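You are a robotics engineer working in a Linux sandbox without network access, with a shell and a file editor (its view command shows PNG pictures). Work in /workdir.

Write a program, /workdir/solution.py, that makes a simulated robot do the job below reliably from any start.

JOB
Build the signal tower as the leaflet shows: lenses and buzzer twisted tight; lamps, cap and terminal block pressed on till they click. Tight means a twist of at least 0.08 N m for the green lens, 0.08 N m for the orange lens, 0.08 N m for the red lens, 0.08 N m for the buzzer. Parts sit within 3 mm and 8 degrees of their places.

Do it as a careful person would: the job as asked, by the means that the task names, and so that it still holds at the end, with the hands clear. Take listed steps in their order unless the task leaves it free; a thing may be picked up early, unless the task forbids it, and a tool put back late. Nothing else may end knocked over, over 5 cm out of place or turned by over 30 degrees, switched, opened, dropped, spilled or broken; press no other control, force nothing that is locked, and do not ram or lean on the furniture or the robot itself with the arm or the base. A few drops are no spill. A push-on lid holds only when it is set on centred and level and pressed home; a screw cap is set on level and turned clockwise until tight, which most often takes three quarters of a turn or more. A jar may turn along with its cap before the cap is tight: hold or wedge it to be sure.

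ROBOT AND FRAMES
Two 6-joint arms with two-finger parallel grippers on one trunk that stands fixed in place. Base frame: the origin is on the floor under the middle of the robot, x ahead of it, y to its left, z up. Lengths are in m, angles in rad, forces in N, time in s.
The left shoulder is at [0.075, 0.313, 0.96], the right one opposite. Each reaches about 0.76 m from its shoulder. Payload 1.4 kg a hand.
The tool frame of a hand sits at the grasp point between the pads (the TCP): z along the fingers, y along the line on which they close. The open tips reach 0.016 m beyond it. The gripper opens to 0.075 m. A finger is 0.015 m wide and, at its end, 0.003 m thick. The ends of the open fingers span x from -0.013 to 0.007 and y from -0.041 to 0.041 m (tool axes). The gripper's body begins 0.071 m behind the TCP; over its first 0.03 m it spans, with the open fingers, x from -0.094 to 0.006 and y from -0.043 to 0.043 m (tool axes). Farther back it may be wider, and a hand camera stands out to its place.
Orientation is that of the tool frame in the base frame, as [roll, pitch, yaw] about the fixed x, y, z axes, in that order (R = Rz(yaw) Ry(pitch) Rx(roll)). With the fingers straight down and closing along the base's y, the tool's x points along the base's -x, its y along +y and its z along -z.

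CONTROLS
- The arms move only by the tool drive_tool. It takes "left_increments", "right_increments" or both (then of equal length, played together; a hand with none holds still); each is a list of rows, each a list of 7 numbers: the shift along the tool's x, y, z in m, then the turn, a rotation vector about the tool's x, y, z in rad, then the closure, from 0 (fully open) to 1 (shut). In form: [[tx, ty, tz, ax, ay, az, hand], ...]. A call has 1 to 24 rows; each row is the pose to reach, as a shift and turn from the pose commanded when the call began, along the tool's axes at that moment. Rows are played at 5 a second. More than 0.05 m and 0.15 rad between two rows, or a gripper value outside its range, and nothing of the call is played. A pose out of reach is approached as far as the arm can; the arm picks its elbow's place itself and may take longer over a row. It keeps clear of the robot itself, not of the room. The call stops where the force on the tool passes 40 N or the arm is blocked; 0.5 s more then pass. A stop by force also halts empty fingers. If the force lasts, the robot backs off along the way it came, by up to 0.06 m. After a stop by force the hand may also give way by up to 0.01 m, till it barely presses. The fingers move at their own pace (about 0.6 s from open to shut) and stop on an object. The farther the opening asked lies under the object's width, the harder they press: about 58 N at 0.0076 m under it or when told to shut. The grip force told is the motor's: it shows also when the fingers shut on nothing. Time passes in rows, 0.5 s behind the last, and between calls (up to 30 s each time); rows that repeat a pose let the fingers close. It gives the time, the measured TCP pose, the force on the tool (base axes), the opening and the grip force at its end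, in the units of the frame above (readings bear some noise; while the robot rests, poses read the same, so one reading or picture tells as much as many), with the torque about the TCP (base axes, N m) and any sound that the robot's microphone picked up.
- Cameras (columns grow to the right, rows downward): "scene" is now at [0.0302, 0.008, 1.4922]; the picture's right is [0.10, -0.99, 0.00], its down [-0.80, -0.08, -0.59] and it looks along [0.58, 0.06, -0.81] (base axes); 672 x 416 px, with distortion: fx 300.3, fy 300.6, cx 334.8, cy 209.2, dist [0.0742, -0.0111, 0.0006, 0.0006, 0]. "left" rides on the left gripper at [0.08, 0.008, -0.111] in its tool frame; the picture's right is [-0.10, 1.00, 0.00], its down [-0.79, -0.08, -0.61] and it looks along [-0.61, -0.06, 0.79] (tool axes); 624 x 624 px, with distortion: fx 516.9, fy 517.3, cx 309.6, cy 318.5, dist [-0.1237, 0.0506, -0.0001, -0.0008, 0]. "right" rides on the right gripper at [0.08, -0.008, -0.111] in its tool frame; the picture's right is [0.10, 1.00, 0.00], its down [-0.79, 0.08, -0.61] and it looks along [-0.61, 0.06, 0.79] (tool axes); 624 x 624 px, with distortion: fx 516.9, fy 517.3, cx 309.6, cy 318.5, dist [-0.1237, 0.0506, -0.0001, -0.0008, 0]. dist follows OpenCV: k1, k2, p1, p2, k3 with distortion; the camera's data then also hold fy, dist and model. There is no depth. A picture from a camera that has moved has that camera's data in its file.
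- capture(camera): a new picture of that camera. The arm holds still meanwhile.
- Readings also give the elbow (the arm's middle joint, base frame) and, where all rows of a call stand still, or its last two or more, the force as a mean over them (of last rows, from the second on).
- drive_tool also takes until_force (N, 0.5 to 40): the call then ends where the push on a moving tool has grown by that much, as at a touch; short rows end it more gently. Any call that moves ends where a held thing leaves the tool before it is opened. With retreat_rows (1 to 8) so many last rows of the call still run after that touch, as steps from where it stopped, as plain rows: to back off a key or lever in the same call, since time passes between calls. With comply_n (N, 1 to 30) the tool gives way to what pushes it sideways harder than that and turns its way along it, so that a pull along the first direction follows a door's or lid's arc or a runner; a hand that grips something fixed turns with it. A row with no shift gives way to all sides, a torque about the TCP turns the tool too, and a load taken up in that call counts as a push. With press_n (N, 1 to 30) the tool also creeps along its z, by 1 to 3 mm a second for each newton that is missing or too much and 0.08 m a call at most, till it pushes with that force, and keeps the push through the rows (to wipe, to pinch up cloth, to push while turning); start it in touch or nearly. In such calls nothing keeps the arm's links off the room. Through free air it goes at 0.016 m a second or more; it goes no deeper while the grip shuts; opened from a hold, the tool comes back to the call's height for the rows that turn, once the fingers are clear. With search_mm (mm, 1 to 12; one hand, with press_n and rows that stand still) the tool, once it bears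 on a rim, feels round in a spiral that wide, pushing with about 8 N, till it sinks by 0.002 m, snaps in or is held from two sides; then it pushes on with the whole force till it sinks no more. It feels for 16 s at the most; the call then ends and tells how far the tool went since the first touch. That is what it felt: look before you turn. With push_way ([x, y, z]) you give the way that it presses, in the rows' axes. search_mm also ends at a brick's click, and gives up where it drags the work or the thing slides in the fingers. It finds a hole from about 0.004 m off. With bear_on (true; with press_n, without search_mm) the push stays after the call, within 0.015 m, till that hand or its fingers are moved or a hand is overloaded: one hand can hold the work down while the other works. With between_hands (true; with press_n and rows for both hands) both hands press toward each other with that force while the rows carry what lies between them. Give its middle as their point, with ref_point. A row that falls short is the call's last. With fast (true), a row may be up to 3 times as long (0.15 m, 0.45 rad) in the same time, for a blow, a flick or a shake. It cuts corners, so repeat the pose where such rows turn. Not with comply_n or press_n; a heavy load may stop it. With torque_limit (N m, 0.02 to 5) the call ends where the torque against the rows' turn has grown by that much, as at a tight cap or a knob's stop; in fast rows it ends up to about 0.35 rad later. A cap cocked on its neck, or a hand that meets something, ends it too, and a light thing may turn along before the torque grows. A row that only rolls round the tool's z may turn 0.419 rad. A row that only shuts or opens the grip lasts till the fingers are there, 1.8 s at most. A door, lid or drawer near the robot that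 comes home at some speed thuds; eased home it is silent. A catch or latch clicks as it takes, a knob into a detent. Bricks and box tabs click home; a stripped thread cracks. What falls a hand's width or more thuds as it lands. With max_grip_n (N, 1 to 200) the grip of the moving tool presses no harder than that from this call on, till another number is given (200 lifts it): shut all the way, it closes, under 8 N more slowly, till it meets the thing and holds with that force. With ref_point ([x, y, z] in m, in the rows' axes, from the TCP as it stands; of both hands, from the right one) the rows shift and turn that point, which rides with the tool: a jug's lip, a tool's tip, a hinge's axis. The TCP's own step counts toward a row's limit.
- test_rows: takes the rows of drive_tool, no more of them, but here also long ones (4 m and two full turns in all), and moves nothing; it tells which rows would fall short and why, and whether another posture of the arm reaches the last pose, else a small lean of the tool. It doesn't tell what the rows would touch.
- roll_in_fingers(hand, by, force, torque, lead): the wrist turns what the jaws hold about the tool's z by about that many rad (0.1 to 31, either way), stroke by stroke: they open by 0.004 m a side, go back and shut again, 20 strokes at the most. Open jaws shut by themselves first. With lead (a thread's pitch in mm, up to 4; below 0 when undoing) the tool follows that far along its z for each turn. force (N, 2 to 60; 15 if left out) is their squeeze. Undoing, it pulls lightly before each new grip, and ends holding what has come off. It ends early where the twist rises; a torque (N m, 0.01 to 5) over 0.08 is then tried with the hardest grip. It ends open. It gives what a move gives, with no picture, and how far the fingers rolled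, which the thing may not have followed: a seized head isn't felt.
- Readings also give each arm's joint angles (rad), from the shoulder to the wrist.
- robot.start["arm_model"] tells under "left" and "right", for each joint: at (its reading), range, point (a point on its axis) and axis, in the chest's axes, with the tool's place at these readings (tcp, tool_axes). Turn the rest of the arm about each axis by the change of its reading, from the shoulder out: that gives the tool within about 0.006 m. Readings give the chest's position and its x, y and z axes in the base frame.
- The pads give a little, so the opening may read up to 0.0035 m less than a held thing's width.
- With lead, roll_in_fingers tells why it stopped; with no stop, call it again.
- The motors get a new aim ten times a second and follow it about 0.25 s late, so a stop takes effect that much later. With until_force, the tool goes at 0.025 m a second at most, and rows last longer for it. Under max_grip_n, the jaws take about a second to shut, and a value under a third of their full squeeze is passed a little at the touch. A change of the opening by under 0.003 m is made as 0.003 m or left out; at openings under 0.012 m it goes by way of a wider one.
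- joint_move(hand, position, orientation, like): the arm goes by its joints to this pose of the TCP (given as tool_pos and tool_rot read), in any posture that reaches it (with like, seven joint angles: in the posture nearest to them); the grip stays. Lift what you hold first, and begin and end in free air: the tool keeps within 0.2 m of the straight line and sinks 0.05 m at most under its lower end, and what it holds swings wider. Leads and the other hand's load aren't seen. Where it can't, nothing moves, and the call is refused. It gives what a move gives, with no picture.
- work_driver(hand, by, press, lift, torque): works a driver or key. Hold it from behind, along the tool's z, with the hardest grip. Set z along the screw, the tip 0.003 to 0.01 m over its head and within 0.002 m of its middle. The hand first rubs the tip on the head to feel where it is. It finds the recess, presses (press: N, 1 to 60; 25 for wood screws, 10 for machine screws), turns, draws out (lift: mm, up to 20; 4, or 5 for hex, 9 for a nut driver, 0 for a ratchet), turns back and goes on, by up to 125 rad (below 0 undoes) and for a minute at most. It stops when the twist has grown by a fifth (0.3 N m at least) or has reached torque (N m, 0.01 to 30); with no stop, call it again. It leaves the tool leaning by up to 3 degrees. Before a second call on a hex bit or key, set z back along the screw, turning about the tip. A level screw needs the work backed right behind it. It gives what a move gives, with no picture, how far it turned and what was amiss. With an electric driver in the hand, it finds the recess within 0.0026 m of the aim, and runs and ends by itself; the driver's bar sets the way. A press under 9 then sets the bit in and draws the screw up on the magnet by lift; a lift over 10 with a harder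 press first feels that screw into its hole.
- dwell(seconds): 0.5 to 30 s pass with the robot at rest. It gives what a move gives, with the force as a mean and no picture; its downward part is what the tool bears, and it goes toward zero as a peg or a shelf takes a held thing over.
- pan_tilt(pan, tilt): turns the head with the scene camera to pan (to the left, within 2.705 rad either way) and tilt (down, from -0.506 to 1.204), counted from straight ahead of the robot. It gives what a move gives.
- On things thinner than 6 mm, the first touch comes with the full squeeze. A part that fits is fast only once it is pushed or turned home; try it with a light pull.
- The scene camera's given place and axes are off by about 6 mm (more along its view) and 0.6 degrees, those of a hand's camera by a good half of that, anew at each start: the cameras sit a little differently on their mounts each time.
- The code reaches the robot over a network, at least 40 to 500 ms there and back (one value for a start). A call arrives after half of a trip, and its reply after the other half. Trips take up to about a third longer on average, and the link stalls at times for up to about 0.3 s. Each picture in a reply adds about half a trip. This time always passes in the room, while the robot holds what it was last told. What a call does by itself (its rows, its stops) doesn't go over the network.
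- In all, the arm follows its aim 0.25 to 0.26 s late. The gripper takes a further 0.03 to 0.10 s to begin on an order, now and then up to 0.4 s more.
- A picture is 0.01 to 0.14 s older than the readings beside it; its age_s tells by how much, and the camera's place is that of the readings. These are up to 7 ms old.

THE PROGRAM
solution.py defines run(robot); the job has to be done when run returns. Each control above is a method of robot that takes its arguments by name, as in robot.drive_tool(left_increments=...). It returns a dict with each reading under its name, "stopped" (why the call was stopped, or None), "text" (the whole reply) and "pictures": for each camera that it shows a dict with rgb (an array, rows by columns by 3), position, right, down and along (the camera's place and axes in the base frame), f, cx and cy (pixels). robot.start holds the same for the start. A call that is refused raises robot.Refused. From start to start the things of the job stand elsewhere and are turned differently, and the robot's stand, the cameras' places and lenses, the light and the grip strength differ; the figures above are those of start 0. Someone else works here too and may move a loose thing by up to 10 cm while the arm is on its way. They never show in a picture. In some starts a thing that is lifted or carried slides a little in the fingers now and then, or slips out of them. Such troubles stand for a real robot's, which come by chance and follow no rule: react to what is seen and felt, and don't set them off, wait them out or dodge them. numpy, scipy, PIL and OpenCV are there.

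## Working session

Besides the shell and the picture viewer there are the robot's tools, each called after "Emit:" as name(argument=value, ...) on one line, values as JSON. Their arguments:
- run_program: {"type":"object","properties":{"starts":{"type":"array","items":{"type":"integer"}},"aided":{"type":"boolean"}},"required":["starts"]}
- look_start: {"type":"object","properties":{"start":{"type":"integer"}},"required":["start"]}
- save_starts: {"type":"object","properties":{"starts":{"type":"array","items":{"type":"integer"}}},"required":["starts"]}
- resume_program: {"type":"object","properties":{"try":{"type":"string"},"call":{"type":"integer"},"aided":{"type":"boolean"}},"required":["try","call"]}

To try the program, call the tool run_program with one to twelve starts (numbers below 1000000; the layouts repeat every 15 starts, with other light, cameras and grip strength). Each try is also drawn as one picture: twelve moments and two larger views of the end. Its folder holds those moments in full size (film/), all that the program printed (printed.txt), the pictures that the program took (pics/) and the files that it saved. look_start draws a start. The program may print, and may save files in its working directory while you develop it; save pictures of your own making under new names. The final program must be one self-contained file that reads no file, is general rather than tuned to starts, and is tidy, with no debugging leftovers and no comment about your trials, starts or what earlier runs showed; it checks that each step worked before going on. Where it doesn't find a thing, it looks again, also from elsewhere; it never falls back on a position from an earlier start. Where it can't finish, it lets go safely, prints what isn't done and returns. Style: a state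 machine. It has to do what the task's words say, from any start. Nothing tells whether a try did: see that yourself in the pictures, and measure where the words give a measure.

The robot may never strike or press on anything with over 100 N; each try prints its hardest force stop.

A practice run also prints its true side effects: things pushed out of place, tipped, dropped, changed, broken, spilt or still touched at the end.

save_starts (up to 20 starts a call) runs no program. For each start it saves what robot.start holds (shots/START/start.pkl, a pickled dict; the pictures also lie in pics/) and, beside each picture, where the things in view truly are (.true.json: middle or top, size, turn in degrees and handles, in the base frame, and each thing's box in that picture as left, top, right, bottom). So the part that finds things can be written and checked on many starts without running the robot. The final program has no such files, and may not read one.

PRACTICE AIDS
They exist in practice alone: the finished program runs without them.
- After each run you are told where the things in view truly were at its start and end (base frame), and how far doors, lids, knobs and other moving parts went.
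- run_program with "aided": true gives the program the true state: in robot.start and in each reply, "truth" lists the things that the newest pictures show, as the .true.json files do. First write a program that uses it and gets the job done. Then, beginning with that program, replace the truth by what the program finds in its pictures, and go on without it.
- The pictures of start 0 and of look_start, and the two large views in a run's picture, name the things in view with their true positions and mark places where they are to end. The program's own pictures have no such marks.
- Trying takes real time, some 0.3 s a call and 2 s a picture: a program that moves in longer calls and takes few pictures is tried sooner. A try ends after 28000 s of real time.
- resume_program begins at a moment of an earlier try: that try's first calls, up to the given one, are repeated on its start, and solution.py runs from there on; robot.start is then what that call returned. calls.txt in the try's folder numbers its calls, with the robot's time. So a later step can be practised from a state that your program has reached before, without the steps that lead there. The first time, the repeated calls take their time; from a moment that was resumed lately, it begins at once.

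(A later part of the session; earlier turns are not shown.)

```bash
cd /workdir; cat src/a_head.py src/b_shape.py src/c_see.py
```

```text
"""Builds the signal tower of the leaflet with two arms, guided by the hand cameras."""
import copy
import itertools
from contextlib import suppress
from dataclasses import dataclass, field

import cv2
import numpy as np
from numpy.lib.stride_tricks import sliding_window_view
from scipy.spatial import ConvexHull
from scipy.spatial.transform import Rotation

MM = 0.001
UP = np.array([0.0, 0.0, 1.0])


# ---------------------------------------------------------------- poses (4 x 4 matrices)

def pose(position=(0, 0, 0), axes=None):
    matrix = np.eye(4)
    matrix[:3, 3] = position
    if axes is not None:
        matrix[:3, :3] = axes
    return matrix


def turn(vector):
    vector = np.asarray(vector, float)
    return cv2.Rodrigues(vector)[0] if vector.ndim == 1 else Rotation.from_rotvec(vector).as_matrix()


def turn_vector(axes):
    return cv2.Rodrigues(np.ascontiguousarray(axes))[0].ravel()


def inverse(matrix):
    return pose(-matrix[:3, :3].T @ matrix[:3, 3], matrix[:3, :3].T)


def carry(matrix, points):
    return np.asarray(points) @ matrix[:3, :3].T + matrix[:3, 3]


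def nudged(matrix, shift=(0, 0, 0), rotation=(0, 0, 0)):
    """The pose shifted and turned about its own origin, both along the outer axes."""
    return pose(matrix[:3, 3] + shift, turn(rotation) @ matrix[:3, :3])


def difference(goal, start):
    """The shift and turn, as six numbers, that nudge start to goal."""
    return np.r_[goal[:3, 3] - start[:3, 3], turn_vector(goal[:3, :3] @ start[:3, :3].T)]


def unit(vector):
    return vector / (np.linalg.norm(vector, axis=-1, keepdims=True) + 1e-12)


def wrap(angle, period=2 * np.pi):
    return (angle + period / 2) % period - period / 2


def tilt_between(a, b):
    return float(np.arccos(np.clip(a @ b, -1, 1)))


def yaw_of(matrix):
    return float(np.arctan2(matrix[1, 0], matrix[0, 0]))


def upright(position, yaw=0.0):
    return pose(position, turn(UP * yaw))


def tool_axes(heading, pitch):
    """Fingers down, leaning toward the heading by pitch, and closing level across it."""
    return turn(UP * heading) @ turn([0, -pitch, 0]) @ np.diag([-1.0, 1.0, -1.0])


# ---------------------------------------------------------------- shapes of the parts

@dataclass
class Shape:
    """Edges that a camera can see, and the solids that hide them, in a thing's own frame.

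    A profile is a list of (radius, height, weight) rows, from the top outward and down. Its
    corners count in full where they form an outline, and by their weight elsewhere.
    """
    profiles: list = field(default_factory=list)
    lines: list = field(default_factory=list)     # (from, to, weight)
    tubes: list = field(default_factory=list)     # (inner radius, outer radius, bottom, top)
    blocks: list = field(default_factory=list)    # convex solids, as (normals, offsets)

    def __add__(self, other):
        return Shape(self.profiles + other.profiles, self.lines + other.lines,
                     self.tubes + other.tubes, self.blocks + other.blocks)

    def shifted(self, shift):
        """The shape moved in its own frame; round shapes move only along their axis."""
        return Shape([rows + [0, shift[2], 0] for rows in self.profiles],
                     [(a + shift, b + shift, weight) for a, b, weight in self.lines],
                     [(a, b, low + shift[2], high + shift[2]) for a, b, low, high in self.tubes],
                     [(normals, offsets + normals @ shift) for normals, offsets in self.blocks])

    def edges(self, eye, spacing):
        """Points, directions and weights along the edges that show from the eye."""
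        found = [edge for rows in self.profiles for edge in profile_edges(rows, eye, spacing)]
        found += [line_edge(a, b, weight, spacing) for a, b, weight in self.lines]
        points, along, weights = (np.concatenate(column) for column in zip(*found))
        seen = (weights > 0) & ~self.hides(points, eye)
        return points[seen], along[seen], weights[seen]

    def hides(self, points, eye, margin=-0.3 * MM):
        """Which of the points lie behind the solids, grown by the margin."""
        ray = eye - points + 1e-9
        hidden = np.zeros(len(points), bool)
        level = (ray[:, :2] ** 2).sum(1)
        nearest = -(points[:, :2] * ray[:, :2]).sum(1) / level
        miss = (points[:, :2] ** 2).sum(1) / level - nearest ** 2
        for inner, outer, low, high in self.tubes:
            ends = (np.array([[low - margin], [high + margin]]) - points[:, 2]) / ray[:, 2]
            half = np.sqrt(np.maximum((outer + margin) ** 2 / level - miss, 0))
            enter = np.maximum(np.maximum(ends.min(0), nearest - half), 0)
            leave = np.minimum(np.minimum(ends.max(0), nearest + half), 1)
            bore = np.sqrt(np.maximum((inner - margin) ** 2 * (inner > 0) / level - miss, 0))
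            hidden |= (enter < leave) & ((enter < nearest - bore) | (leave > nearest + bore))
        for normals, offsets in self.blocks:
            rate = ray @ normals.T
            cross = (offsets + margin - points @ normals.T) / rate
            enter = np.where(rate < 0, cross, 0).max(1)
            hidden |= np.maximum(enter, 0) < np.where(rate > 0, cross, 1).min(1)
        return hidden


def line_edge(a, b, weight, spacing):
    count = max(2, int(np.linalg.norm(b - a) / spacing))
    share = np.linspace(0, 1, count + 2)[1:-1, None]
    return a + share * (b - a), np.tile(unit(b - a), (count, 1)), np.full(count, float(weight))


def profile_edges(rows, eye, spacing):
    away, bearing = np.hypot(*eye[:2]), np.arctan2(eye[1], eye[0])
    steps = np.diff(rows[:, :2], axis=0)
    normals = np.c_[-steps[:, 1], steps[:, 0]]
    for (radius, height, weight), before, after in zip(rows[1:], normals, normals[1:]):
        angle = np.linspace(0, 2 * np.pi, max(12, int(2 * np.pi * radius / spacing)), endpoint=False)
        toward = np.c_[away * np.cos(angle) - radius, np.full(len(angle), eye[2] - height)]
        facing = (toward @ before > 0).astype(int) + (toward @ after > 0)
        convex = before[0] * after[1] - before[1] * after[0] < 0
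        out = np.c_[np.cos(angle + bearing), np.sin(angle + bearing), np.zeros(len(angle))]
        yield (radius * out + UP * height, np.cross(UP, out),
               np.choose(facing, [0.0, float(convex), weight]))
    for (radius, top, _), (other, bottom, _) in zip(rows, rows[1:]):
        if radius == other and top - bottom > 2 * MM and away > radius:
            for angle in bearing + np.array([1, -1]) * np.arccos(radius / away):
                side = radius * np.array([np.cos(angle), np.sin(angle), 0])
                yield line_edge(side + UP * top, side + UP * bottom, 1, spacing * 0.6)


def turned(profile, tubes):
    """A round shape from millimetres."""
    return Shape([np.array(profile) * [MM, MM, 1]], tubes=[tuple(np.array(t) * MM) for t in tubes])


def cuboid(low, high, solid=True):
    """A box from millimetres; one that isn't solid is only the rim of an opening."""
    low, high = np.array(low) * MM, np.array(high) * MM
    corners = [np.array([x, y, 0]) for x, y in
               ((low[0], low[1]), (high[0], low[1]), (high[0], high[1]), (low[0], high[1]))]
    sides = list(zip(corners, corners[1:] + corners[:1]))
    lines = [(a + UP * high[2], b + UP * high[2], 1) for a, b in sides]
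    if not solid:
        return Shape(lines=lines)
    lines += [(a + UP * low[2], b + UP * low[2], 0.7) for a, b in sides]
    lines += [(a + UP * low[2], a + UP * high[2], 1) for a in corners]
    return Shape(lines=lines, blocks=[(np.vstack([np.eye(3), -np.eye(3)]), np.r_[high, -low])])


# Each part's origin is the middle of its top.
POST = turned([(4.2, -9, 0), (4.2, -1.2, 0.5), (5.4, 0, 0.3), (19.7, 0, 1), (22.2, 0, 0),
               (23.5, -1.3, 0), (23.5, -11, 0), (27.5, -11, 0), (28, -11.5, 0), (28, -35, 0),
               (32, -35, 0), (34, -37, 0), (34, -39, 0), (0, -39, 0)],
              [(4.2, 22.2, -11, -1.2), (5.4, 22.2, -1.5, 0), (4.2, 23.5, -11.5, -1.3),
               (0, 28, -36, -11.5), (0, 34, -39, -37)])
LENS = turned([(20, -20, 0), (20, 0, 0.7), (22.4, 0, 0), (23.6, -1.5, 0), (23.6, -10.8, 0.3),
               (28, -10.8, 0.2), (28, -43.1, 0), (24, -43.1, 0)],
              [(20, 22.4, -2, 0), (20, 23.6, -12, -1.5), (20, 28, -43.1, -10.8)])
LAMP = turned([(4.2, -9, 0), (4.2, -1.2, 0.4), (5.7, 0, 0.3), (7.1, 0, 0.6), (13, 0, 0.4),
               (13, -11.7, 0), (13.1, -11.7, 0), (13.1, -37, 0), (0, -37, 0)],
              [(5.7, 13, -12, 0), (4.2, 13, -10, -1.2), (0, 13.1, -37, -9)])
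RING = turned([(26, -4.9, 0), (24.85, -4.9, 0), (24.85, 0, 0.1), (28, 0, 0.1), (28, -4.9, 0), (26, -4.9, 0)],
              [(24.85, 28, -4.9, 0)])
BUZZER = turned([(0, 0, 0), (22.2, 0, 0.2), (23.5, -1.3, 0.2), (23.5, -5.7, 0), (27.2, -5.7, 0),
                 (28, -6.4, 0.2), (28, -32, 0), (0, -32, 0)],
                [(0, 22.2, -2, 0), (0, 23.5, -7, -1.3), (0, 28, -32, -6.4)])
CAP = turned([(0, 0, 0), (26, 0, 0.2), (28, -2.1, 0.2), (28, -14, 0), (0, -14, 0)],
             [(0, 26, -2.2, 0), (0, 28, -14, -2.1)])
BLOCK = cuboid((-17, -6.9, -17.7), (17, 6.9, 0))
TONGUE = cuboid((-14, -3.7, -25.6), (14, 3.7, -17.7))
HEADER = cuboid((-18.1, -8, -10), (18.1, 8, 0)) + cuboid((-14.5, -4.5, 0), (14.5, 4.5, 0), solid=False)
HEADER_AT = np.array([52.2, -35.0, -28.5]) * MM      # from the top of the post
PLATE = cuboid((-75, -60, -51), (75, 60, -39.6)) + HEADER.shifted(HEADER_AT)
RAILS = cuboid((-30, 10.5, -12), (30, 15.5, -5)) + cuboid((-30, -15.5, -12), (30, -10.5, -5))

FINGER_OUTLINE = MM * np.array([(6.8, 18.7, -39.0), (6.7, 7.4, -11.7), (6.5, 2.6, 16.2), (5.1, 0.2, 16.9),
                                (-7.5, -0.4, 13.1), (-41.0, 1.5, -24.9)])
FINGER_SOLID = MM * np.array([(6.8, 18.7, -39.0), (6.5, 2.6, 16.2), (5.1, 0.2, 16.9), (-7.5, 0.0, 13.1),
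                              (-7.5, 2.6, 13.1), (-65.0, 2.9, -52.0), (-65.0, 24.0, -52.0),
                              (6.8, 2.9, -52.0), (6.8, 24.0, -52.0)])


def fingers(opening):
    """Both fingers in the tool's frame, outlined as the hand's camera sees them."""
    shape = Shape()
    for side in (1, -1):
        outline, solid = ((rows + [0, opening / 2, 0]) * [1, side, 1] for rows in (FINGER_OUTLINE, FINGER_SOLID))
        faces = ConvexHull(solid).equations
        shape += Shape(lines=[(a, b, 1) for a, b in zip(outline, outline[1:])],
                       blocks=[(faces[:, :3], -faces[:, 3])])
    return shape

# ---------------------------------------------------------------- fitting shapes to pictures

def ramp(values, none, full):
    return np.clip((values - none) / (full - none), 0, 1)


def tints(colours):
    """How well white-balanced colours agree with each tint, from 0 to 1."""
    r, g, b = np.moveaxis(colours + 0.02, -1, 0)
    light = (r + g + b) / 3
    plain = ramp(np.abs(r - b) / light + np.abs(g - b) / light, 0.55, 0.25)
    yellowness = (g - b) / np.maximum(r - b, 0.02)
    return {"green": ramp((g - np.maximum(r, b)) / g, 0.04, 0.22),
            "red": ramp((r - g) / r, 0.2, 0.4) * ramp(yellowness, 0.32, 0.2),
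            "orange": ramp((r - b) / r, 0.45, 0.62) * ramp(yellowness, 0.2, 0.32) * ramp(r - g, 0.1, 0.2),
            "wood": ramp((r - b) / r, 0.2, 0.3) * ramp(yellowness, 0.3, 0.45) * ramp(light, 0.5, 0.7),
            "dark": plain * ramp(light, 0.6, 0.35),
            "black": ramp(light, 0.42, 0.3) * ramp(np.ptp(colours, axis=-1), 0.12, 0.07),
            "plain": plain * ramp(light, 0.4, 0.6),
            "grey": plain * ramp(light, 0.15, 0.3) * ramp(light, 0.9, 0.65),
            "pale": plain * ramp(light, 0.7, 1.15)}


class View:
    """A picture with its lens and the place of its camera."""
    BINS = 12

    def __init__(self, picture, place=None):
        if place is None:
            axes = np.column_stack([picture[name] for name in ("right", "down", "along")])
            place = pose(picture["position"], Rotation.from_matrix(axes).as_matrix())
        self.place = place
        self.focal = np.array([picture["f"], picture.get("fy", picture["f"])])
        self.centre = np.array([picture["cx"], picture["cy"]])
        self.distortion = np.array(picture.get("dist", np.zeros(5)), float)
        self.rgb = np.asarray(picture["rgb"])
        self.image = cv2.GaussianBlur(self.rgb.astype(np.float32), (0, 0), 0.8)
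        self.covers = []      # (shape, pose) of things that may hide what is looked for
        self.mask = None      # where the colour is that of the thing looked for
        self._edge_maps = {}

    def only(self, tint):
        """The same view, for finding a thing of this colour."""
        if tint is None:
            return self
        pixels = self.image[::6, ::6].reshape(-1, 3)
        strength = np.ptp(pixels, axis=1) / (pixels.max(1) + 1)
        white = np.percentile(pixels[strength <= np.percentile(strength, 30)], 75, axis=0)
        black = 0.85 * np.percentile(pixels, 1, axis=0)
        shares = tints(np.maximum(self.image - black, 0) / (white - black))
        likeness = np.maximum(np.minimum(2 * shares[tint], 1), 0.5 * shares["black"])      # shadow hides colour
        view = copy.copy(self)
        view.mask = cv2.dilate(likeness.astype(np.float32), np.ones((5, 5), np.uint8))
        view._edge_maps = {}
        return view

    @property
    def eye(self):
        return self.place[:3, 3]

    def project(self, points):
        local = (np.asarray(points) - self.eye) @ self.place[:3, :3]
        x, y = np.moveaxis(np.clip(local[..., :2] / np.maximum(local[..., 2:], 1e-3), -2, 2), -1, 0)
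        k1, k2, p1, p2, k3 = self.distortion
        r2 = x * x + y * y
        gain = 1 + r2 * (k1 + r2 * (k2 + r2 * k3))
        return np.stack([x * gain + 2 * p1 * x * y + p2 * (r2 + 2 * x * x),
                         y * gain + 2 * p2 * x * y + p1 * (r2 + 2 * y * y)], -1) * self.focal + self.centre

    def inside(self, pixels, border=4):
        size = np.array(self.rgb.shape[1::-1])
        return ((pixels >= border) & (pixels <= size - 1 - border)).all(-1)

    def covered(self, points):
        hidden = np.zeros(len(points), bool)
        for shape, place in self.covers:
            back = inverse(place)
            hidden |= shape.hides(carry(back, points), carry(back, self.eye), 0.7 * MM)
        return hidden

    def sample(self, pixels, image=None):
        pixels = np.atleast_2d(pixels).astype(np.float32)
        grid = pixels if pixels.ndim == 3 else pixels[None]
        values = cv2.remap(self.image if image is None else image, grid[..., 0], grid[..., 1],
                           cv2.INTER_LINEAR, borderMode=cv2.BORDER_REPLICATE)
        return values if pixels.ndim == 3 else values[0]

    def outline(self, shape, place, spacing):
        """The shape's visible edge points (own frame), their pixels, normals and weights."""
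        points, along, weights = shape.edges(carry(inverse(place), self.eye), spacing)
        world = carry(place, points)
        pixels = self.project(world)
        tangent = unit(self.project(carry(place, points + 1e-4 * along)) - pixels)
        seen = self.inside(pixels) & ~self.covered(world)
        return points[seen], pixels[seen], (tangent[:, ::-1] * [1, -1])[seen], weights[seen]

    def fill(self, shape, place):
        """How much of the shape's silhouette has the colour that counts."""
        if self.mask is None:
            return 1.0
        across, up, _ = sight_axes(self, place[:3, 3])
        points = place[:3, 3] + np.mgrid[-60:60:2, -60:60:2].reshape(2, -1).T * MM @ np.array([across, up])
        back = inverse(place)
        points = points[shape.hides(carry(back, 2 * points - self.eye), carry(back, self.eye))]
        pixels = self.project(points[~self.covered(points)])
        return float(self.sample(pixels, self.mask).mean()) if len(pixels) else 0.0

    def edge_maps(self, cell):
        """Edge strength for each direction, on a grid of cells this many pixels wide."""
        if cell not in self._edge_maps:
            image = self.image
            for _ in range(int(np.log2(cell)) - 1):
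                image = cv2.pyrDown(image)
            gx = cv2.Sobel(image, cv2.CV_32F, 1, 0, scale=1 / 8)
            gy = cv2.Sobel(image, cv2.CV_32F, 0, 1, scale=1 / 8)
            xx, xy, yy = (cv2.GaussianBlur(np.einsum("ijk,ijk->ij", a, b), (0, 0), 0.8)
                          for a, b in ((gx, gx), (gx, gy), (gy, gy)))
            mask = 1 if self.mask is None else cv2.resize(self.mask, xx.shape[::-1], interpolation=cv2.INTER_AREA)
            maps = []
            for angle in np.arange(self.BINS) * np.pi / self.BINS:
                c, s = float(np.cos(angle)), float(np.sin(angle))
                across = c * c * xx + 2 * c * s * xy + s * s * yy
                strength = saturate(np.sqrt(np.maximum(across - 8 * (xx + yy - across), 0)))
                maps.append(cv2.pyrDown(strength * (0.3 + 0.7 * mask)))
            self._edge_maps[cell] = np.array(maps)
        return self._edge_maps[cell]

    def nearest_edges(self, pixels, normals, reach):
        """Along each normal: how far off the likeliest edge lies, and how strong it is."""
        steps = np.arange(-reach - 1, reach + 1.01, 0.5)
        line = pixels[:, None] + steps[:, None] * normals[:, None]
        side = (normals[:, ::-1] * [1, -1])[:, None]
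        profile = sum(self.sample(line + k * side) for k in (-1.5, 0, 1.5)) / 3
        slope = np.linalg.norm(profile[:, 2:] - profile[:, :-2], axis=2)
        inner, steps = slope[:, 1:-1], steps[2:-2]
        peak = (inner >= slope[:, 2:]) & (inner > slope[:, :-2])
        merit = peak * saturate(inner) * np.exp(-0.5 * (steps / (0.8 * reach)) ** 2)
        best, row = merit.argmax(1), np.arange(len(pixels))
        a, b, c = (slope[row, best + k] for k in range(3))
        offset = steps[best] + np.clip(0.25 * (a - c) / np.minimum(a - 2 * b + c, -1e-6), -0.5, 0.5)
        return offset, b * (merit.max(1) > 0)


def saturate(slope):
    return slope / (slope + 8.0)


@dataclass
class Fit:
    place: np.ndarray
    score: float       # mean edge strength under the outline
    support: float     # share of the outline that lies on an edge
    count: int

    @property
    def merit(self):
        return self.score * (0.5 + self.support)


def sight_axes(view, point):
    """Unit vectors across (level), up and along the line of sight to a point."""
    along = unit(point - view.eye)
    across = unit(np.cross(along, UP))
    return across, np.cross(across, along), along


def sweep(view, shape, place, cell, steps, counts):
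    """Scores a grid of placings round this one; gives the best shift for each of the others.

    The grid's axes are: across the picture, along the line of sight, two tilts and the spin.
    """
    origin = place[:3, 3]
    across, up, along = sight_axes(view, origin)
    metres = np.linalg.norm(origin - view.eye) / view.focal[0]
    points, _, normals, weights = view.outline(shape, place, (6 + 1.5 * cell) * metres)
    if len(points) < 10:
        return []
    bins = np.round(np.arctan2(normals[:, 1], normals[:, 0]) / np.pi * view.BINS).astype(int) % view.BINS
    grid = np.array(list(itertools.product(*(range(-n, n + 1) for n in counts[1:])))) * steps[1:]
    origins = origin + grid[:, :1] * along
    axes = turn(grid[:, 1:] @ np.array([across, np.cross(UP, across), place[:3, 2]])) @ place[:3, :3]
    pixels = view.project(points @ axes.transpose(0, 2, 1) + origins[:, None])
    radius = counts[0]
    width = 2 * radius + 1
    maps = np.pad(view.edge_maps(cell), ((0, 0), (width, width), (width, width)))
    windows = sliding_window_view(maps, (width, width), axis=(1, 2))
    cells = np.clip(np.round(pixels / cell).astype(int) + width - radius, 0, np.array(windows.shape[2:0:-1]) - 1)
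    shares = (weights / weights.sum()).astype(np.float32)
    scores = np.array([shares @ windows[bins, c[:, 1], c[:, 0]].reshape(len(c), -1) for c in cells])
    offsets = cell * (np.array(np.divmod(scores.argmax(1), width))[::-1].T - radius)
    slopes = (view.project(origin + MM * np.array([across, up])) - view.project(origin)) / MM
    origins = origins + offsets @ np.linalg.inv(slopes) @ np.array([across, up])
    return [(score, pose(*placing)) for score, *placing in zip(scores.max(1), origins, axes)]


def candidates(view, shape, guess, shift, tilt, spin, keep):
    """The best placings of the shape near the guess, by a search from coarse to fine."""
    distance = np.linalg.norm(guess[:3, 3] - view.eye)
    pixels = view.project(carry(guess, shape.edges(carry(inverse(guess), view.eye), 5 * MM)[0]))
    size = np.linalg.norm(pixels - pixels.mean(0), axis=1).max()
    per_pixel = np.array([distance / view.focal[0], 1.5 * distance / size, 2 / size, 2 / size, 1.5 / size])
    extents = np.array([shift, shift, tilt, tilt, spin])
    cell = 2
    while cell < size / 20 and shift > 6 * cell * per_pixel[0]:
        cell *= 2
    counts = np.ceil(extents / (cell * per_pixel) - 0.3).astype(int)
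    beam = [guess]
    while cell >= 2:
        found = [item for place in beam for item in sweep(view, shape, place, cell, cell * per_pixel, counts)]
        apart = 1.6 * cell * np.repeat(per_pixel[1:3], 3) * [0.5, 0.5, 0.5, 1, 1, 1]
        beam = []
        for _, place in sorted(found, key=lambda item: -item[0])[:10 * keep * cell]:
            if len(beam) < keep * cell // 2 and all(
                    np.linalg.norm(difference(place, other) / apart) > 1 for other in beam):
                beam.append(place)
        counts = np.minimum(counts, 1) * [3, 1, 1, 1, 1]
        cell //= 2
    return beam


def refine(view, shape, place, guess, spread, reaches=(4, 3, 2, 1.5, 1.5)):
    """Pulls the shape onto the picture's edges; spread is how far it may be from the guess."""
    spacing = 4 * np.linalg.norm(place[:3, 3] - view.eye) / view.focal[0]
    for reach in reaches:
        points, pixels, normals, weights = view.outline(shape, place, spacing)
        if len(points) < 20:
            return Fit(place, 0.0, 0.0, len(points))
        offsets, slopes = view.nearest_edges(pixels, normals, reach)
        world = carry(place, points)
        pull = np.stack([((view.project(world + 1e-5 * axis) - pixels) * normals).sum(1) / 1e-5
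                         for axis in np.eye(3)], 1)
        rates = np.hstack([pull, np.cross(world - place[:3, 3], pull)])
        own = np.kron(np.eye(2), place[:3, :3].T)
        prior = own.T @ np.diag(1 / np.square(spread)) @ own
        step = np.zeros(6)
        for _ in range(4):
            trust = weights * saturate(slopes) / (1 + ((rates @ step - offsets) / (0.3 * reach)) ** 2)
            step = np.linalg.solve(rates.T @ (trust[:, None] * rates) + prior,
                                   rates.T @ (trust * offsets) + prior @ difference(guess, place))
        place = nudged(place, step[:3], step[3:])
    close = np.exp(-0.5 * ((rates @ step - offsets) / 0.8) ** 2)
    fill = view.fill(shape, place)
    return Fit(place, fill ** 2 * float(np.average(saturate(slopes) * close, weights=weights)),
               ramp(fill, 0.5, 0.75) * float(np.average((slopes > 2.5) & (close > 0.5), weights=weights)), len(points))


def locate(view, shape, guess, shift, tilt, spin=0.0, keep=4):
    """The best fit of the shape within about this shift, tilt and spin of the guess."""
    spread = np.array([shift / 2] * 3 + [tilt / 2 + 1e-4] * 2 + [spin / 2 + 1e-4])
    sectors = max(1, int(np.ceil(spin / 0.27)))
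    starts = [guess]
    for angle in spin * (2 * np.arange(sectors) + 1 - sectors) / sectors:
        starts += candidates(view, shape, guess @ upright((0, 0, 0), angle), shift, tilt, spin / sectors, keep)
    fits = [refine(view, shape, start, guess, spread) for start in starts]
    most = max(fit.count for fit in fits)
    return max(fits, key=lambda fit: fit.merit * min(1.0, fit.count / (0.85 * most + 1)))
```

```bash
cd /workdir; cat src/c_survey.py src/d_chain.py src/e_arm.py src/f_steps.py
```

```text
# ---------------------------------------------------------------- the parts, and the survey from the head

@dataclass(frozen=True, eq=False)
class Kind:
    name: str
    shape: Shape
    top: float         # height of its top where it waits
    spots: tuple       # circles inside it, as (tint, radius, depth) in millimetres
    width: float       # across the fingers
    round: bool = True

    @property
    def colour(self):
        """The tint that tells it from its background close up, if one does."""
        return {"line": "black", "pale": None, "plain": None}.get(self.spots[0][0], self.spots[0][0])


COLOURS = ("green", "orange", "red")
FOOT = Kind("foot", POST, 0.791, (("pale", 10, 0), ("dark", 24, 30)), 0.056)
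SOCKET = Kind("header", HEADER, 0.7625, (("green", 5, 2), ("green", 7, 8)), 0.036, False)
TERMINAL = Kind("terminal block", BLOCK, 0.778, (("green", 5, 2), ("green", 6, 14)), 0.034, False)
JOINT = Kind("joint ring", RING, 0.772, (("line", 26, 2),), 0.056)
SOUNDER = Kind("buzzer", BUZZER, 0.792, (("plain", 18, 0), ("grey", 20, 30)), 0.056)
LID = Kind("cap", CAP, 0.774, (("pale", 10, 0), ("pale", 22, 2)), 0.056)
LAMPS = {c: Kind(c + " lamp", LAMP, 0.797, ((c, 9, 2), (c, 9, 32)), 0.026) for c in COLOURS}
LENSES = {c: Kind(c + " lens", LENS, 0.803, ((c, 20, 2), (c, 24, 38)), 0.056) for c in COLOURS}
BOARD_TOP = 0.76


class Survey:
    """Finds the parts in a picture from the head, by their colours and then their outlines."""
    ZOOM = 3
    STEP = 0.005
    GRID = np.stack(np.meshgrid(np.arange(0.24, 0.77, STEP), np.arange(-0.56, 0.72, STEP), [0.0],
                                indexing="ij"), -1)[:, :, 0]

    def __init__(self, picture):
        rgb = cv2.resize(np.asarray(picture["rgb"]), None, fx=self.ZOOM, fy=self.ZOOM, interpolation=cv2.INTER_CUBIC)
        self.view = View({**picture, "rgb": rgb})
        self.view.focal *= self.ZOOM
        self.view.centre = (self.view.centre + 0.5) * self.ZOOM - 0.5
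        table = self.view.sample(self.view.project(self.GRID[15:-15, 40:-40] + UP * 0.75)).reshape(-1, 3)
        strength = np.ptp(table, axis=1) / (table.max(1) + 1)
        colours = self.view.image / np.median(table[strength <= np.median(strength)], axis=0)
        self.tints = {name: values.astype(np.float32) for name, values in tints(colours).items()}
        light = colours[..., 0]
        around = cv2.morphologyEx(light, cv2.MORPH_CLOSE, np.ones((6 * self.ZOOM + 1,) * 2, np.uint8))
        self.tints["line"] = ramp(light / (around + 0.02), 0.9, 0.5)

    def share(self, tint, radius, height):
        """For each grid point: how much of a level circle round it shows the tint."""
        layer = self.view.sample(self.view.project(self.GRID + UP * height), self.tints[tint])
        circle = ramp(np.abs(np.hypot(*np.mgrid[-11:12, -11:12]) - radius / self.STEP), 1.0, 0.0)
        return cv2.filter2D(layer, -1, circle / circle.sum())

    def spot(self, kind, allowed, on_board=True):
        """Likely places of the kind among the allowed grid points, as (merit, pose), best first."""
        likeness = allowed * np.prod([self.share(tint, radius * MM, kind.top - depth * MM)
                                      for tint, radius, depth in kind.spots], axis=0).clip(0) ** (1 / len(kind.spots))
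        if on_board:
            likeness *= 0.4 + 0.6 * ramp(self.share("wood", 0.045, BOARD_TOP), 0.05, 0.3)
        left, found = likeness.copy(), []
        while left.max() > 0.12 and len(found) < 60:
            point = self.GRID.reshape(-1, 3)[left.argmax()]
            left[self.distance_to(point) < 0.02] = 0
            score, place = 0.4, pose(point + UP * kind.top)
            if kind.width > 0.05:
                score, place = max(sweep(self.view, kind.shape, place, 4, np.zeros(5), [4, 0, 0, 0, 0]),
                                   key=lambda item: item[0], default=(0.0, place))
                ray = place[:3, 3] - self.view.eye
                place[:3, 3] = self.view.eye + ray * (kind.top - self.view.eye[2]) / ray[2]
            found.append((score * likeness.flat[self.distance_to(place[:3, 3]).argmin()], place))
        chosen = []
        for merit, place in sorted(found, key=lambda item: -item[0]):
            if merit > 0.03 and all(np.linalg.norm((place - other)[:2, 3]) > 0.035 for _, other in chosen):
                chosen.append((merit, place))
        return chosen

    def rule_out(self, shape, place):
        """Wipes a thing that is accounted for from the picture."""
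        points = shape.edges(carry(inverse(place), self.view.eye), 3 * MM)[0]
        hull = cv2.convexHull(self.view.project(carry(place, points)).astype(np.int32))
        for values in self.tints.values():
            cv2.fillPoly(values, [hull], 0)
            cv2.polylines(values, [hull], True, 0, 3 * self.ZOOM)

    def distance_to(self, point):
        return np.linalg.norm(self.GRID[..., :2] - point[:2], axis=-1)

# ---------------------------------------------------------------- the arms

class Chain:
    """The six joints of one arm, as the robot's own model gives them."""
    MIDDLE = np.array([0.0, 0.7, 1.5, 0.2, 1.57, 0.0])

    def __init__(self, start, side):
        model = start["arm_model"][side]
        chest = pose(start["chest position"], np.transpose(start["chest axes"]))
        self.joints = joints = [i for i, (low, high) in enumerate(model["range"]) if high > low]
        self.rest = np.array(model["at"])[joints]
        self.low, self.high = np.array(model["range"])[joints].T
        self.points = carry(chest, np.array(model["point"])[joints])
        self.axes = unit(np.array(model["axis"])[joints] @ chest[:3, :3].T)
        self.tool = chest @ pose(model["tcp"], Rotation.from_matrix(np.transpose(model["tool_axes"])).as_matrix())

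    def frames(self, angles):
        """The tool's pose, and how fast each joint shifts and turns it."""
        moved, points, axes = np.eye(4), [], []
        for point, axis, angle in zip(self.points, self.axes, angles - self.rest):
            points.append(carry(moved, point))
            axes.append(moved[:3, :3] @ axis)
            swing = turn(axis * angle)
            moved = moved @ pose(point - swing @ point, swing)
        tool = moved @ self.tool
        return tool, np.hstack([np.cross(axes, tool[:3, 3] - points), axes]).T

    def place(self, angles):
        return self.frames(angles)[0]

    def solve(self, goal, near=None):
        """The joint angles for a pose, or None where it is out of reach."""
        angles = self.MIDDLE if near is None else near
        for _ in range(25):
            tool, rates = self.frames(angles)
            miss = difference(goal, tool)
            if np.abs(miss).max() < 1e-6:
                return angles
            step = rates.T @ np.linalg.solve(rates @ rates.T + 1e-6 * np.eye(6), miss)
            angles = np.clip(angles + step * min(1.0, 0.5 / np.abs(step).max()), self.low, self.high)
        return None

    def bearing(self, point):
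        """The heading from the arm's base to a point."""
        return float(np.arctan2(*(point[:2] - self.points[0, :2])[::-1]))


class Setback(Exception):
    """A step didn't go as it should."""


class Arm:
    """One arm with its camera. Poses are true ones: the arm learns how far its readings are off."""
    STIFFNESS = np.array([80.0, 80.0, 80.0, 10.0, 10.0, 10.0])      # of the joints, N m per rad
    WIDEST = 0.075
    # What is learnt: each joint's offset and gain, the first joint's play, the shift of the
    # arm's base, and where the thing in view is.
    OFFSETS, GAINS, PLAY, BASE, MARK = slice(0, 6), slice(6, 12), 12, slice(13, 16), slice(16, 18)
    SPREAD = np.array([0.02, 0.035, 0.04] + [0.055] * 3 + [0.02] * 6 + [0.001] + [0.01] * 3 + [1, 1])
    WANDER = np.array([0.0] * 3 + [0.001] * 3 + [0.0] * 7 + [0.2 * MM] * 3 + [0, 0])

    def __init__(self, robot, side):
        self.robot, self.side = robot, side
        self.chain = Chain(robot.start, side)
        self.errors = np.zeros(18)
        self.errors[self.PLAY] = 0.002
        # Amid its workspace the tool is read nearly right, whatever the joints' offsets are.
        spread = np.diag(self.SPREAD)
        spread[self.BASE, self.OFFSETS] = -self.chain.frames(Chain.MIDDLE)[1][:3] * self.SPREAD[self.OFFSETS]
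        self.doubt = spread @ spread.T
        self.motors = self.chain.rest
        self.slack = 0.0              # where the first joint lies in its play, from -1 to 1
        self.closure = 0.0
        self.heard = ""
        self.parked = False
        self.take_readings(robot.start)
        self.mount = inverse(self.read_pose) @ View(robot.start["pictures"][side]).place
        self.follow()

    # -- what the arm knows

    def take_readings(self, reply):
        side = self.side
        self.read_pose = pose(reply[side + "_tool_pos"], Rotation.from_euler("xyz", reply[side + "_tool_rot"]).as_matrix())
        angles = np.array(reply[side + "_joint angles"])[self.chain.joints]
        motors = self.chain.solve(self.read_pose, angles)
        if motors is None:
            motors = angles
        self.slack = float(np.clip(self.slack - (motors[0] - self.motors[0]) / self.play, -1, 1))
        self.motors = motors
        self.opening = reply[side + "_grip_width"]
        self.squeeze = reply[side + "_grip_force"]
        self.twist = reply[side + "_ft_torque"][2]
        self.heard += "".join(line for line in reply["text"].splitlines() if line.startswith("heard"))

    @property
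    def play(self):
        return max(self.errors[self.PLAY], 0.0005)

    def links(self, errors):
        angles = self.motors + errors[self.OFFSETS] + errors[self.GAINS] * (self.motors - Chain.MIDDLE)
        angles[0] += errors[self.PLAY] * self.slack
        return angles

    def motors_for(self, links):
        return (links - self.errors[self.OFFSETS] + self.errors[self.GAINS] * Chain.MIDDLE) / (1 + self.errors[self.GAINS])

    def tool_by(self, errors):
        return pose(errors[self.BASE]) @ self.chain.place(self.links(errors))

    @property
    def tool(self):
        return self.tool_by(self.errors)

    def expect(self, position, spread):
        """Names the place of the thing that the next sightings are of."""
        self.errors[self.MARK] = position[:2]
        self.doubt[self.MARK, :] = self.doubt[:, self.MARK] = 0
        self.doubt[self.MARK, self.MARK] = np.eye(2) * spread ** 2

    def learn(self, place, height, tilt_noise=0.008):
        """Takes in a sighting of an upright thing of known height; gives its corrected pose."""
        seen = inverse(self.tool) @ place

        def misfit(errors):
            thing = self.tool_by(errors) @ seen
            return np.r_[thing[:2, 3] - errors[self.MARK], thing[2, 3] - height, thing[:2, 2]]

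        doubt = self.doubt + np.diag(self.WANDER ** 2)
        noise = np.diag(np.square([0.7 * MM] * 3 + [tilt_noise] * 2))
        estimate = self.errors
        for _ in range(3):
            miss = misfit(estimate)
            rates = np.array([(misfit(estimate + step) - miss) / 1e-6 for step in np.eye(18) * 1e-6]).T
            surprise = miss + rates @ (self.errors - estimate)
            weight = np.linalg.inv(rates @ doubt @ rates.T + noise)
            gain = doubt @ rates.T @ weight
            estimate = self.errors - gain @ surprise
        self.chi = surprise @ weight @ surprise
        if surprise @ weight @ surprise < 40:
            self.errors, self.doubt = estimate, doubt - gain @ rates @ doubt
        else:
            self.expect(place[:3, 3], 0.005)
        return self.tool @ seen

    def look(self):
        tool = self.tool
        view = View(self.robot.capture(camera=self.side)["pictures"][self.side], tool @ self.mount)
        view.covers = [(fingers(self.opening), tool)]
        return view

    def find_fingers(self):
        """Corrects the camera's place on the hand by where the fingers show."""
        view = self.look()
        shape, tool = view.covers.pop()
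        fit = locate(view, Shape(lines=shape.lines), tool, 0.013, 0.01, 0.01)
        if fit.support > 0.7:
            self.mount = inverse(fit.place) @ view.place
        return fit.support > 0.7

    # -- moving

    def follow(self):
        """Takes the measured pose as the commanded one."""
        self.aim, self.aim_pose = self.motors, self.read_pose
        self.course, self.lean = self.links(self.errors)[0], self.slack
        self.trim = np.zeros(3)

    def can_reach(self, goal, elbow=0.55):
        """Whether the joints take the tool there, clear of their limits and with the elbow bent this far."""
        links = self.chain.solve(nudged(goal, -self.errors[self.BASE]))
        if links is None:
            return False
        motors = self.motors_for(links)
        return bool(min(links[2], motors[2]) > elbow
                    and (np.minimum(motors - self.chain.low, self.chain.high - motors) > 0.06).all())

    def reaches_over(self, tool, rise, margin):
        """Whether it reaches the pose and the way up from it, also if they lie farther off by the margin."""
        outward = unit((tool[:3, 3] - self.chain.points[0]) * [1, 1, 0])
        return all(self.can_reach(nudged(tool, UP * up + outward * margin)) for up in (0, rise))

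    def eased(self, goal):
        """The goal, with the fingers leant as far outward as it takes to reach it."""
        outward = unit(np.cross(goal[:3, 3] - self.chain.points[0], UP))
        for lean in np.arange(0, 0.9, 0.04):
            if self.can_reach(nudged(goal, rotation=outward * lean), 0.65):
                return nudged(goal, rotation=outward * lean)
        raise Setback("a pose is out of reach")

    def command_for(self, goal, force=(0, 0, 0)):
        """The motor angles that put the tool at the goal, or push with the force from there."""
        links = self.chain.solve(nudged(goal, self.trim - self.errors[self.BASE]), self.links(self.errors))
        if links is None:
            raise Setback("a pose is out of reach")
        if abs(links[0] - self.course) > 0.0005:
            self.course, self.lean = links[0], -np.sign(links[0] - self.course)
        motors = self.motors_for(links) + self.chain.frames(links)[1][:3].T @ force / self.STIFFNESS
        motors[0] -= self.play * self.lean
        return np.clip(motors, self.chain.low + 0.01, self.chain.high - 0.01)

    def play_rows(self, commands, **options):
        for first in range(0, len(commands), 24):
            back = inverse(self.aim_pose)
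            places = [self.chain.place(angles) for angles in commands[first:first + 24]]
            rows = [[*carry(back, p[:3, 3]), *turn_vector(back[:3, :3] @ p[:3, :3]), self.closure] for p in places]
            reply = self.robot.drive_tool(**{self.side + "_increments": np.array(rows).tolist()}, **options)
            self.aim, self.aim_pose = commands[first:first + 24][-1], places[-1]
            self.take_readings(reply)
            if reply["stopped"]:
                self.follow()
                raise Setback(f"the {self.side} arm stopped: {reply['stopped']}")

    def glide(self, commands, pace=1.0, least=2):
        """Goes through the motor angles, starting and ending gently."""
        knots = np.array([self.aim, *commands])
        spans = [np.abs(b - a) * [22, 22, 16, 12, 9, 9] for a, b in zip(knots, knots[1:])]
        length = np.cumsum([0.0] + [max(span.max(), span[1:4].sum() / 2, 1e-6) for span in spans])
        count = max(least, int(np.ceil(1.5 * length[-1] / pace)))
        share = np.arange(1, count + 1) / count
        along = length[-1] * share ** 2 * (3 - 2 * share)
        path = np.array([np.interp(along, length, column) for column in knots.T]).T
        self.play_rows([*path, path[-1]])

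    def move(self, *goals, force=(0, 0, 0), pace=1.0, least=2):
        self.glide([self.command_for(goal, force) for goal in goals], pace, least)

    def travel(self, *goals):
        """A move through free air, on which the fingers may lean otherwise than asked."""
        self.trim, self.parked = np.zeros(3), False
        self.move(*(self.eased(goal) for goal in goals))

    def settle(self, goal, level=0.6 * MM, height=1.2 * MM, tries=5):
        """Moves to the goal and works off what the joints' friction leaves of the way."""
        for _ in range(tries):
            self.move(goal, pace=0.5)
            miss = goal[:3, 3] - self.tool[:3, 3]
            if np.hypot(*miss[:2]) < level and abs(miss[2]) < height:
                break
            self.trim = np.clip(self.trim + 0.8 * miss, -0.012, 0.012)

    def relax(self):
        """Stops pushing, and stays where it is."""
        self.glide([self.motors])
        self.trim = np.zeros(3)

    def push(self, goal, force):
        """Pushes down from the goal for a moment; tells whether something clicked."""
        self.heard = ""
        forces = np.interp(np.arange(24), [-1, 9, 13, 22], [0, force, force, 0])
        with suppress(Setback):
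            self.play_rows([self.command_for(goal, -UP * value) for value in forces])
        return "snap" in self.heard or "click" in self.heard

    def feel_about(self, goal, radius):
        """Rubs round the goal in a widening spiral under a light push."""
        angles = np.linspace(0, 8 * np.pi, 48)
        radii = np.interp(np.arange(48), [0, 38, 47], [0, radius, 0])
        self.play_rows([self.command_for(nudged(goal, turn(UP * angle)[:, 0] * away), -3 * UP)
                        for angle, away in zip(angles, radii)])

    def set_opening(self, opening):
        self.closure = float(np.clip(1 - opening / self.WIDEST, 0, 1))
        self.play_rows([self.motors] * 3)

    def grip(self, force):
        self.closure, self.trim = 1.0, np.zeros(3)
        for _ in range(4):
            before = self.opening
            self.play_rows([self.motors] * 4, max_grip_n=force)
            if self.squeeze > 0.6 * force or abs(self.opening - before) < 0.0005:
                break

    def park(self):
        """Lifts the hand out of the head's view and the other arm's way."""
        heading = 0.5 if self.side == "left" else -0.12
        position = self.chain.points[0] + 0.27 * turn(UP * heading)[:, 0]
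        goal = pose([*position[:2], 1.08], tool_axes(heading, 0.35))
        reply = self.robot.joint_move(hand=self.side, position=goal[:3, 3].tolist(),
                                      orientation=Rotation.from_matrix(goal[:3, :3]).as_euler("xyz").tolist())
        self.take_readings(reply)
        self.follow()
        self.parked = True
        if not reply["stopped"]:
            self.aim, self.aim_pose = self.chain.solve(goal, self.motors), goal


# ---------------------------------------------------------------- the leaflet

@dataclass(frozen=True)
class Step:
    kind: Kind
    way: str           # "lay", "press" or "twist"
    top: float         # height of the part's top when it is home
    tips: float        # how far under its top the fingertips take it
    meets: float       # how far above home it enters its seat
    clears: float      # how far above home it passes over all else

    @property
    def release(self):
        """How much wider the fingers open to let it go."""
        return 0.02 if self.kind.round else 0.009

    def grasp(self, place, heading, pitch):
        return grasp_pose(place[:3, 3], self.tips, heading, pitch)

    def width_for(self, tool, place):
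        """How wide the part at this place is between the fingers of this tool."""
        return self.kind.width if self.kind.round or abs(tool[:3, 1] @ place[:3, 0]) > 0.7 else 0.014


def leaflet():
    steps = [Step(TERMINAL, "press", SOCKET.top + 0.018, 0.014, 0.008, 0.037)]
    neck = FOOT.top
    for colour in COLOURS:
        steps += [Step(JOINT, "lay", neck - 0.006, 0.010, 0.011, 0.011),
                  Step(LAMPS[colour], "press", neck + 0.037, 0.028, 0.009, 0.009),
                  Step(LENSES[colour], "twist", neck + 0.037, 0.034, 0.006, 0.043)]
        neck += 0.037
    return steps + [Step(JOINT, "lay", neck - 0.006, 0.010, 0.011, 0.011),
                    Step(SOUNDER, "twist", neck + 0.026, 0.026, 0.006, 0.006),
                    Step(LID, "press", neck + 0.034, 0.011, 0.006, 0.006)]


SWINGS = np.array([0, 0.25, -0.25, 0.5, -0.5])      # headings to try, from the arm's bearing
MARGINS = ((0.025, 0.004), (0.008, 0.004), (0.006, 0.001))      # spare reach and clearance, best first
FINGERTIP = np.array([6.0, 0.0, 16.6]) * MM
# Balls round the camera and the gripper's body, as (x, y, z, radius) in the tool's frame.
BODY = np.array([(86, 0, -119, 23), (45, 0, -125, 20), (-20, 25, -85, 30), (-20, -25, -85, 30),
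                 (-70, 25, -90, 30), (-70, -25, -90, 30), (-44, 0, -140, 42), (-44, 0, -210, 48)]) * MM


def grasp_pose(top, tips, heading, pitch):
    """The tool's pose that takes a part, given the middle of its top."""
    axes = tool_axes(heading, pitch)
    return pose(top - UP * tips - axes @ FINGERTIP - turn(UP * heading)[:, 0] * 0.002, axes)


def first(choices):
    return next(choices, None)


def heading_of(tool):
    return float(np.arctan2(-tool[0, 1], tool[1, 1]))


def headings(place, angles, bearing):
    """The headings at these angles to a thing, from either end, nearest to the bearing first."""
    return [bearing + swing for swing in sorted((wrap(yaw_of(place) + angle - bearing, np.pi) for angle in angles), key=abs)]


def backed(tool, rise, back=0.0):
    """The tool's pose raised, and drawn back against its heading."""
    return nudged(tool, UP * rise - turn(UP * heading_of(tool))[:, 0] * back)


def swung(tool, centre, angle):
    """The tool's pose turned about the upright through a point."""
    return upright(centre, angle) @ pose(-centre) @ tool


def hand_is_clear(tool, opening, posts, gap):
    """Whether the hand stays off the boards and off things given as (top's middle, radius)."""
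    finger = np.linspace(FINGER_SOLID, FINGER_SOLID[:, None], 8).reshape(-1, 3) + [0, opening / 2, 0]
    centres = carry(tool, np.vstack([BODY[:, :3], finger, finger * [1, -1, 1]]))
    radii = np.r_[BODY[:, 3], np.zeros(2 * len(finger))] + gap
    return bool((centres[:, 2] - radii > BOARD_TOP)[:len(BODY)].all()) and all(
        (np.hypot(np.maximum(np.linalg.norm(centres[:, :2] - top[:2], axis=1) - radius, 0),
                  np.maximum(centres[:, 2] - top[2], 0)) > radii).all() for top, radius in posts)


@dataclass
class Plan:
    arm: Arm
    pitch: float
    take: float        # headings, where the part is taken and where it is put
    put: float
```

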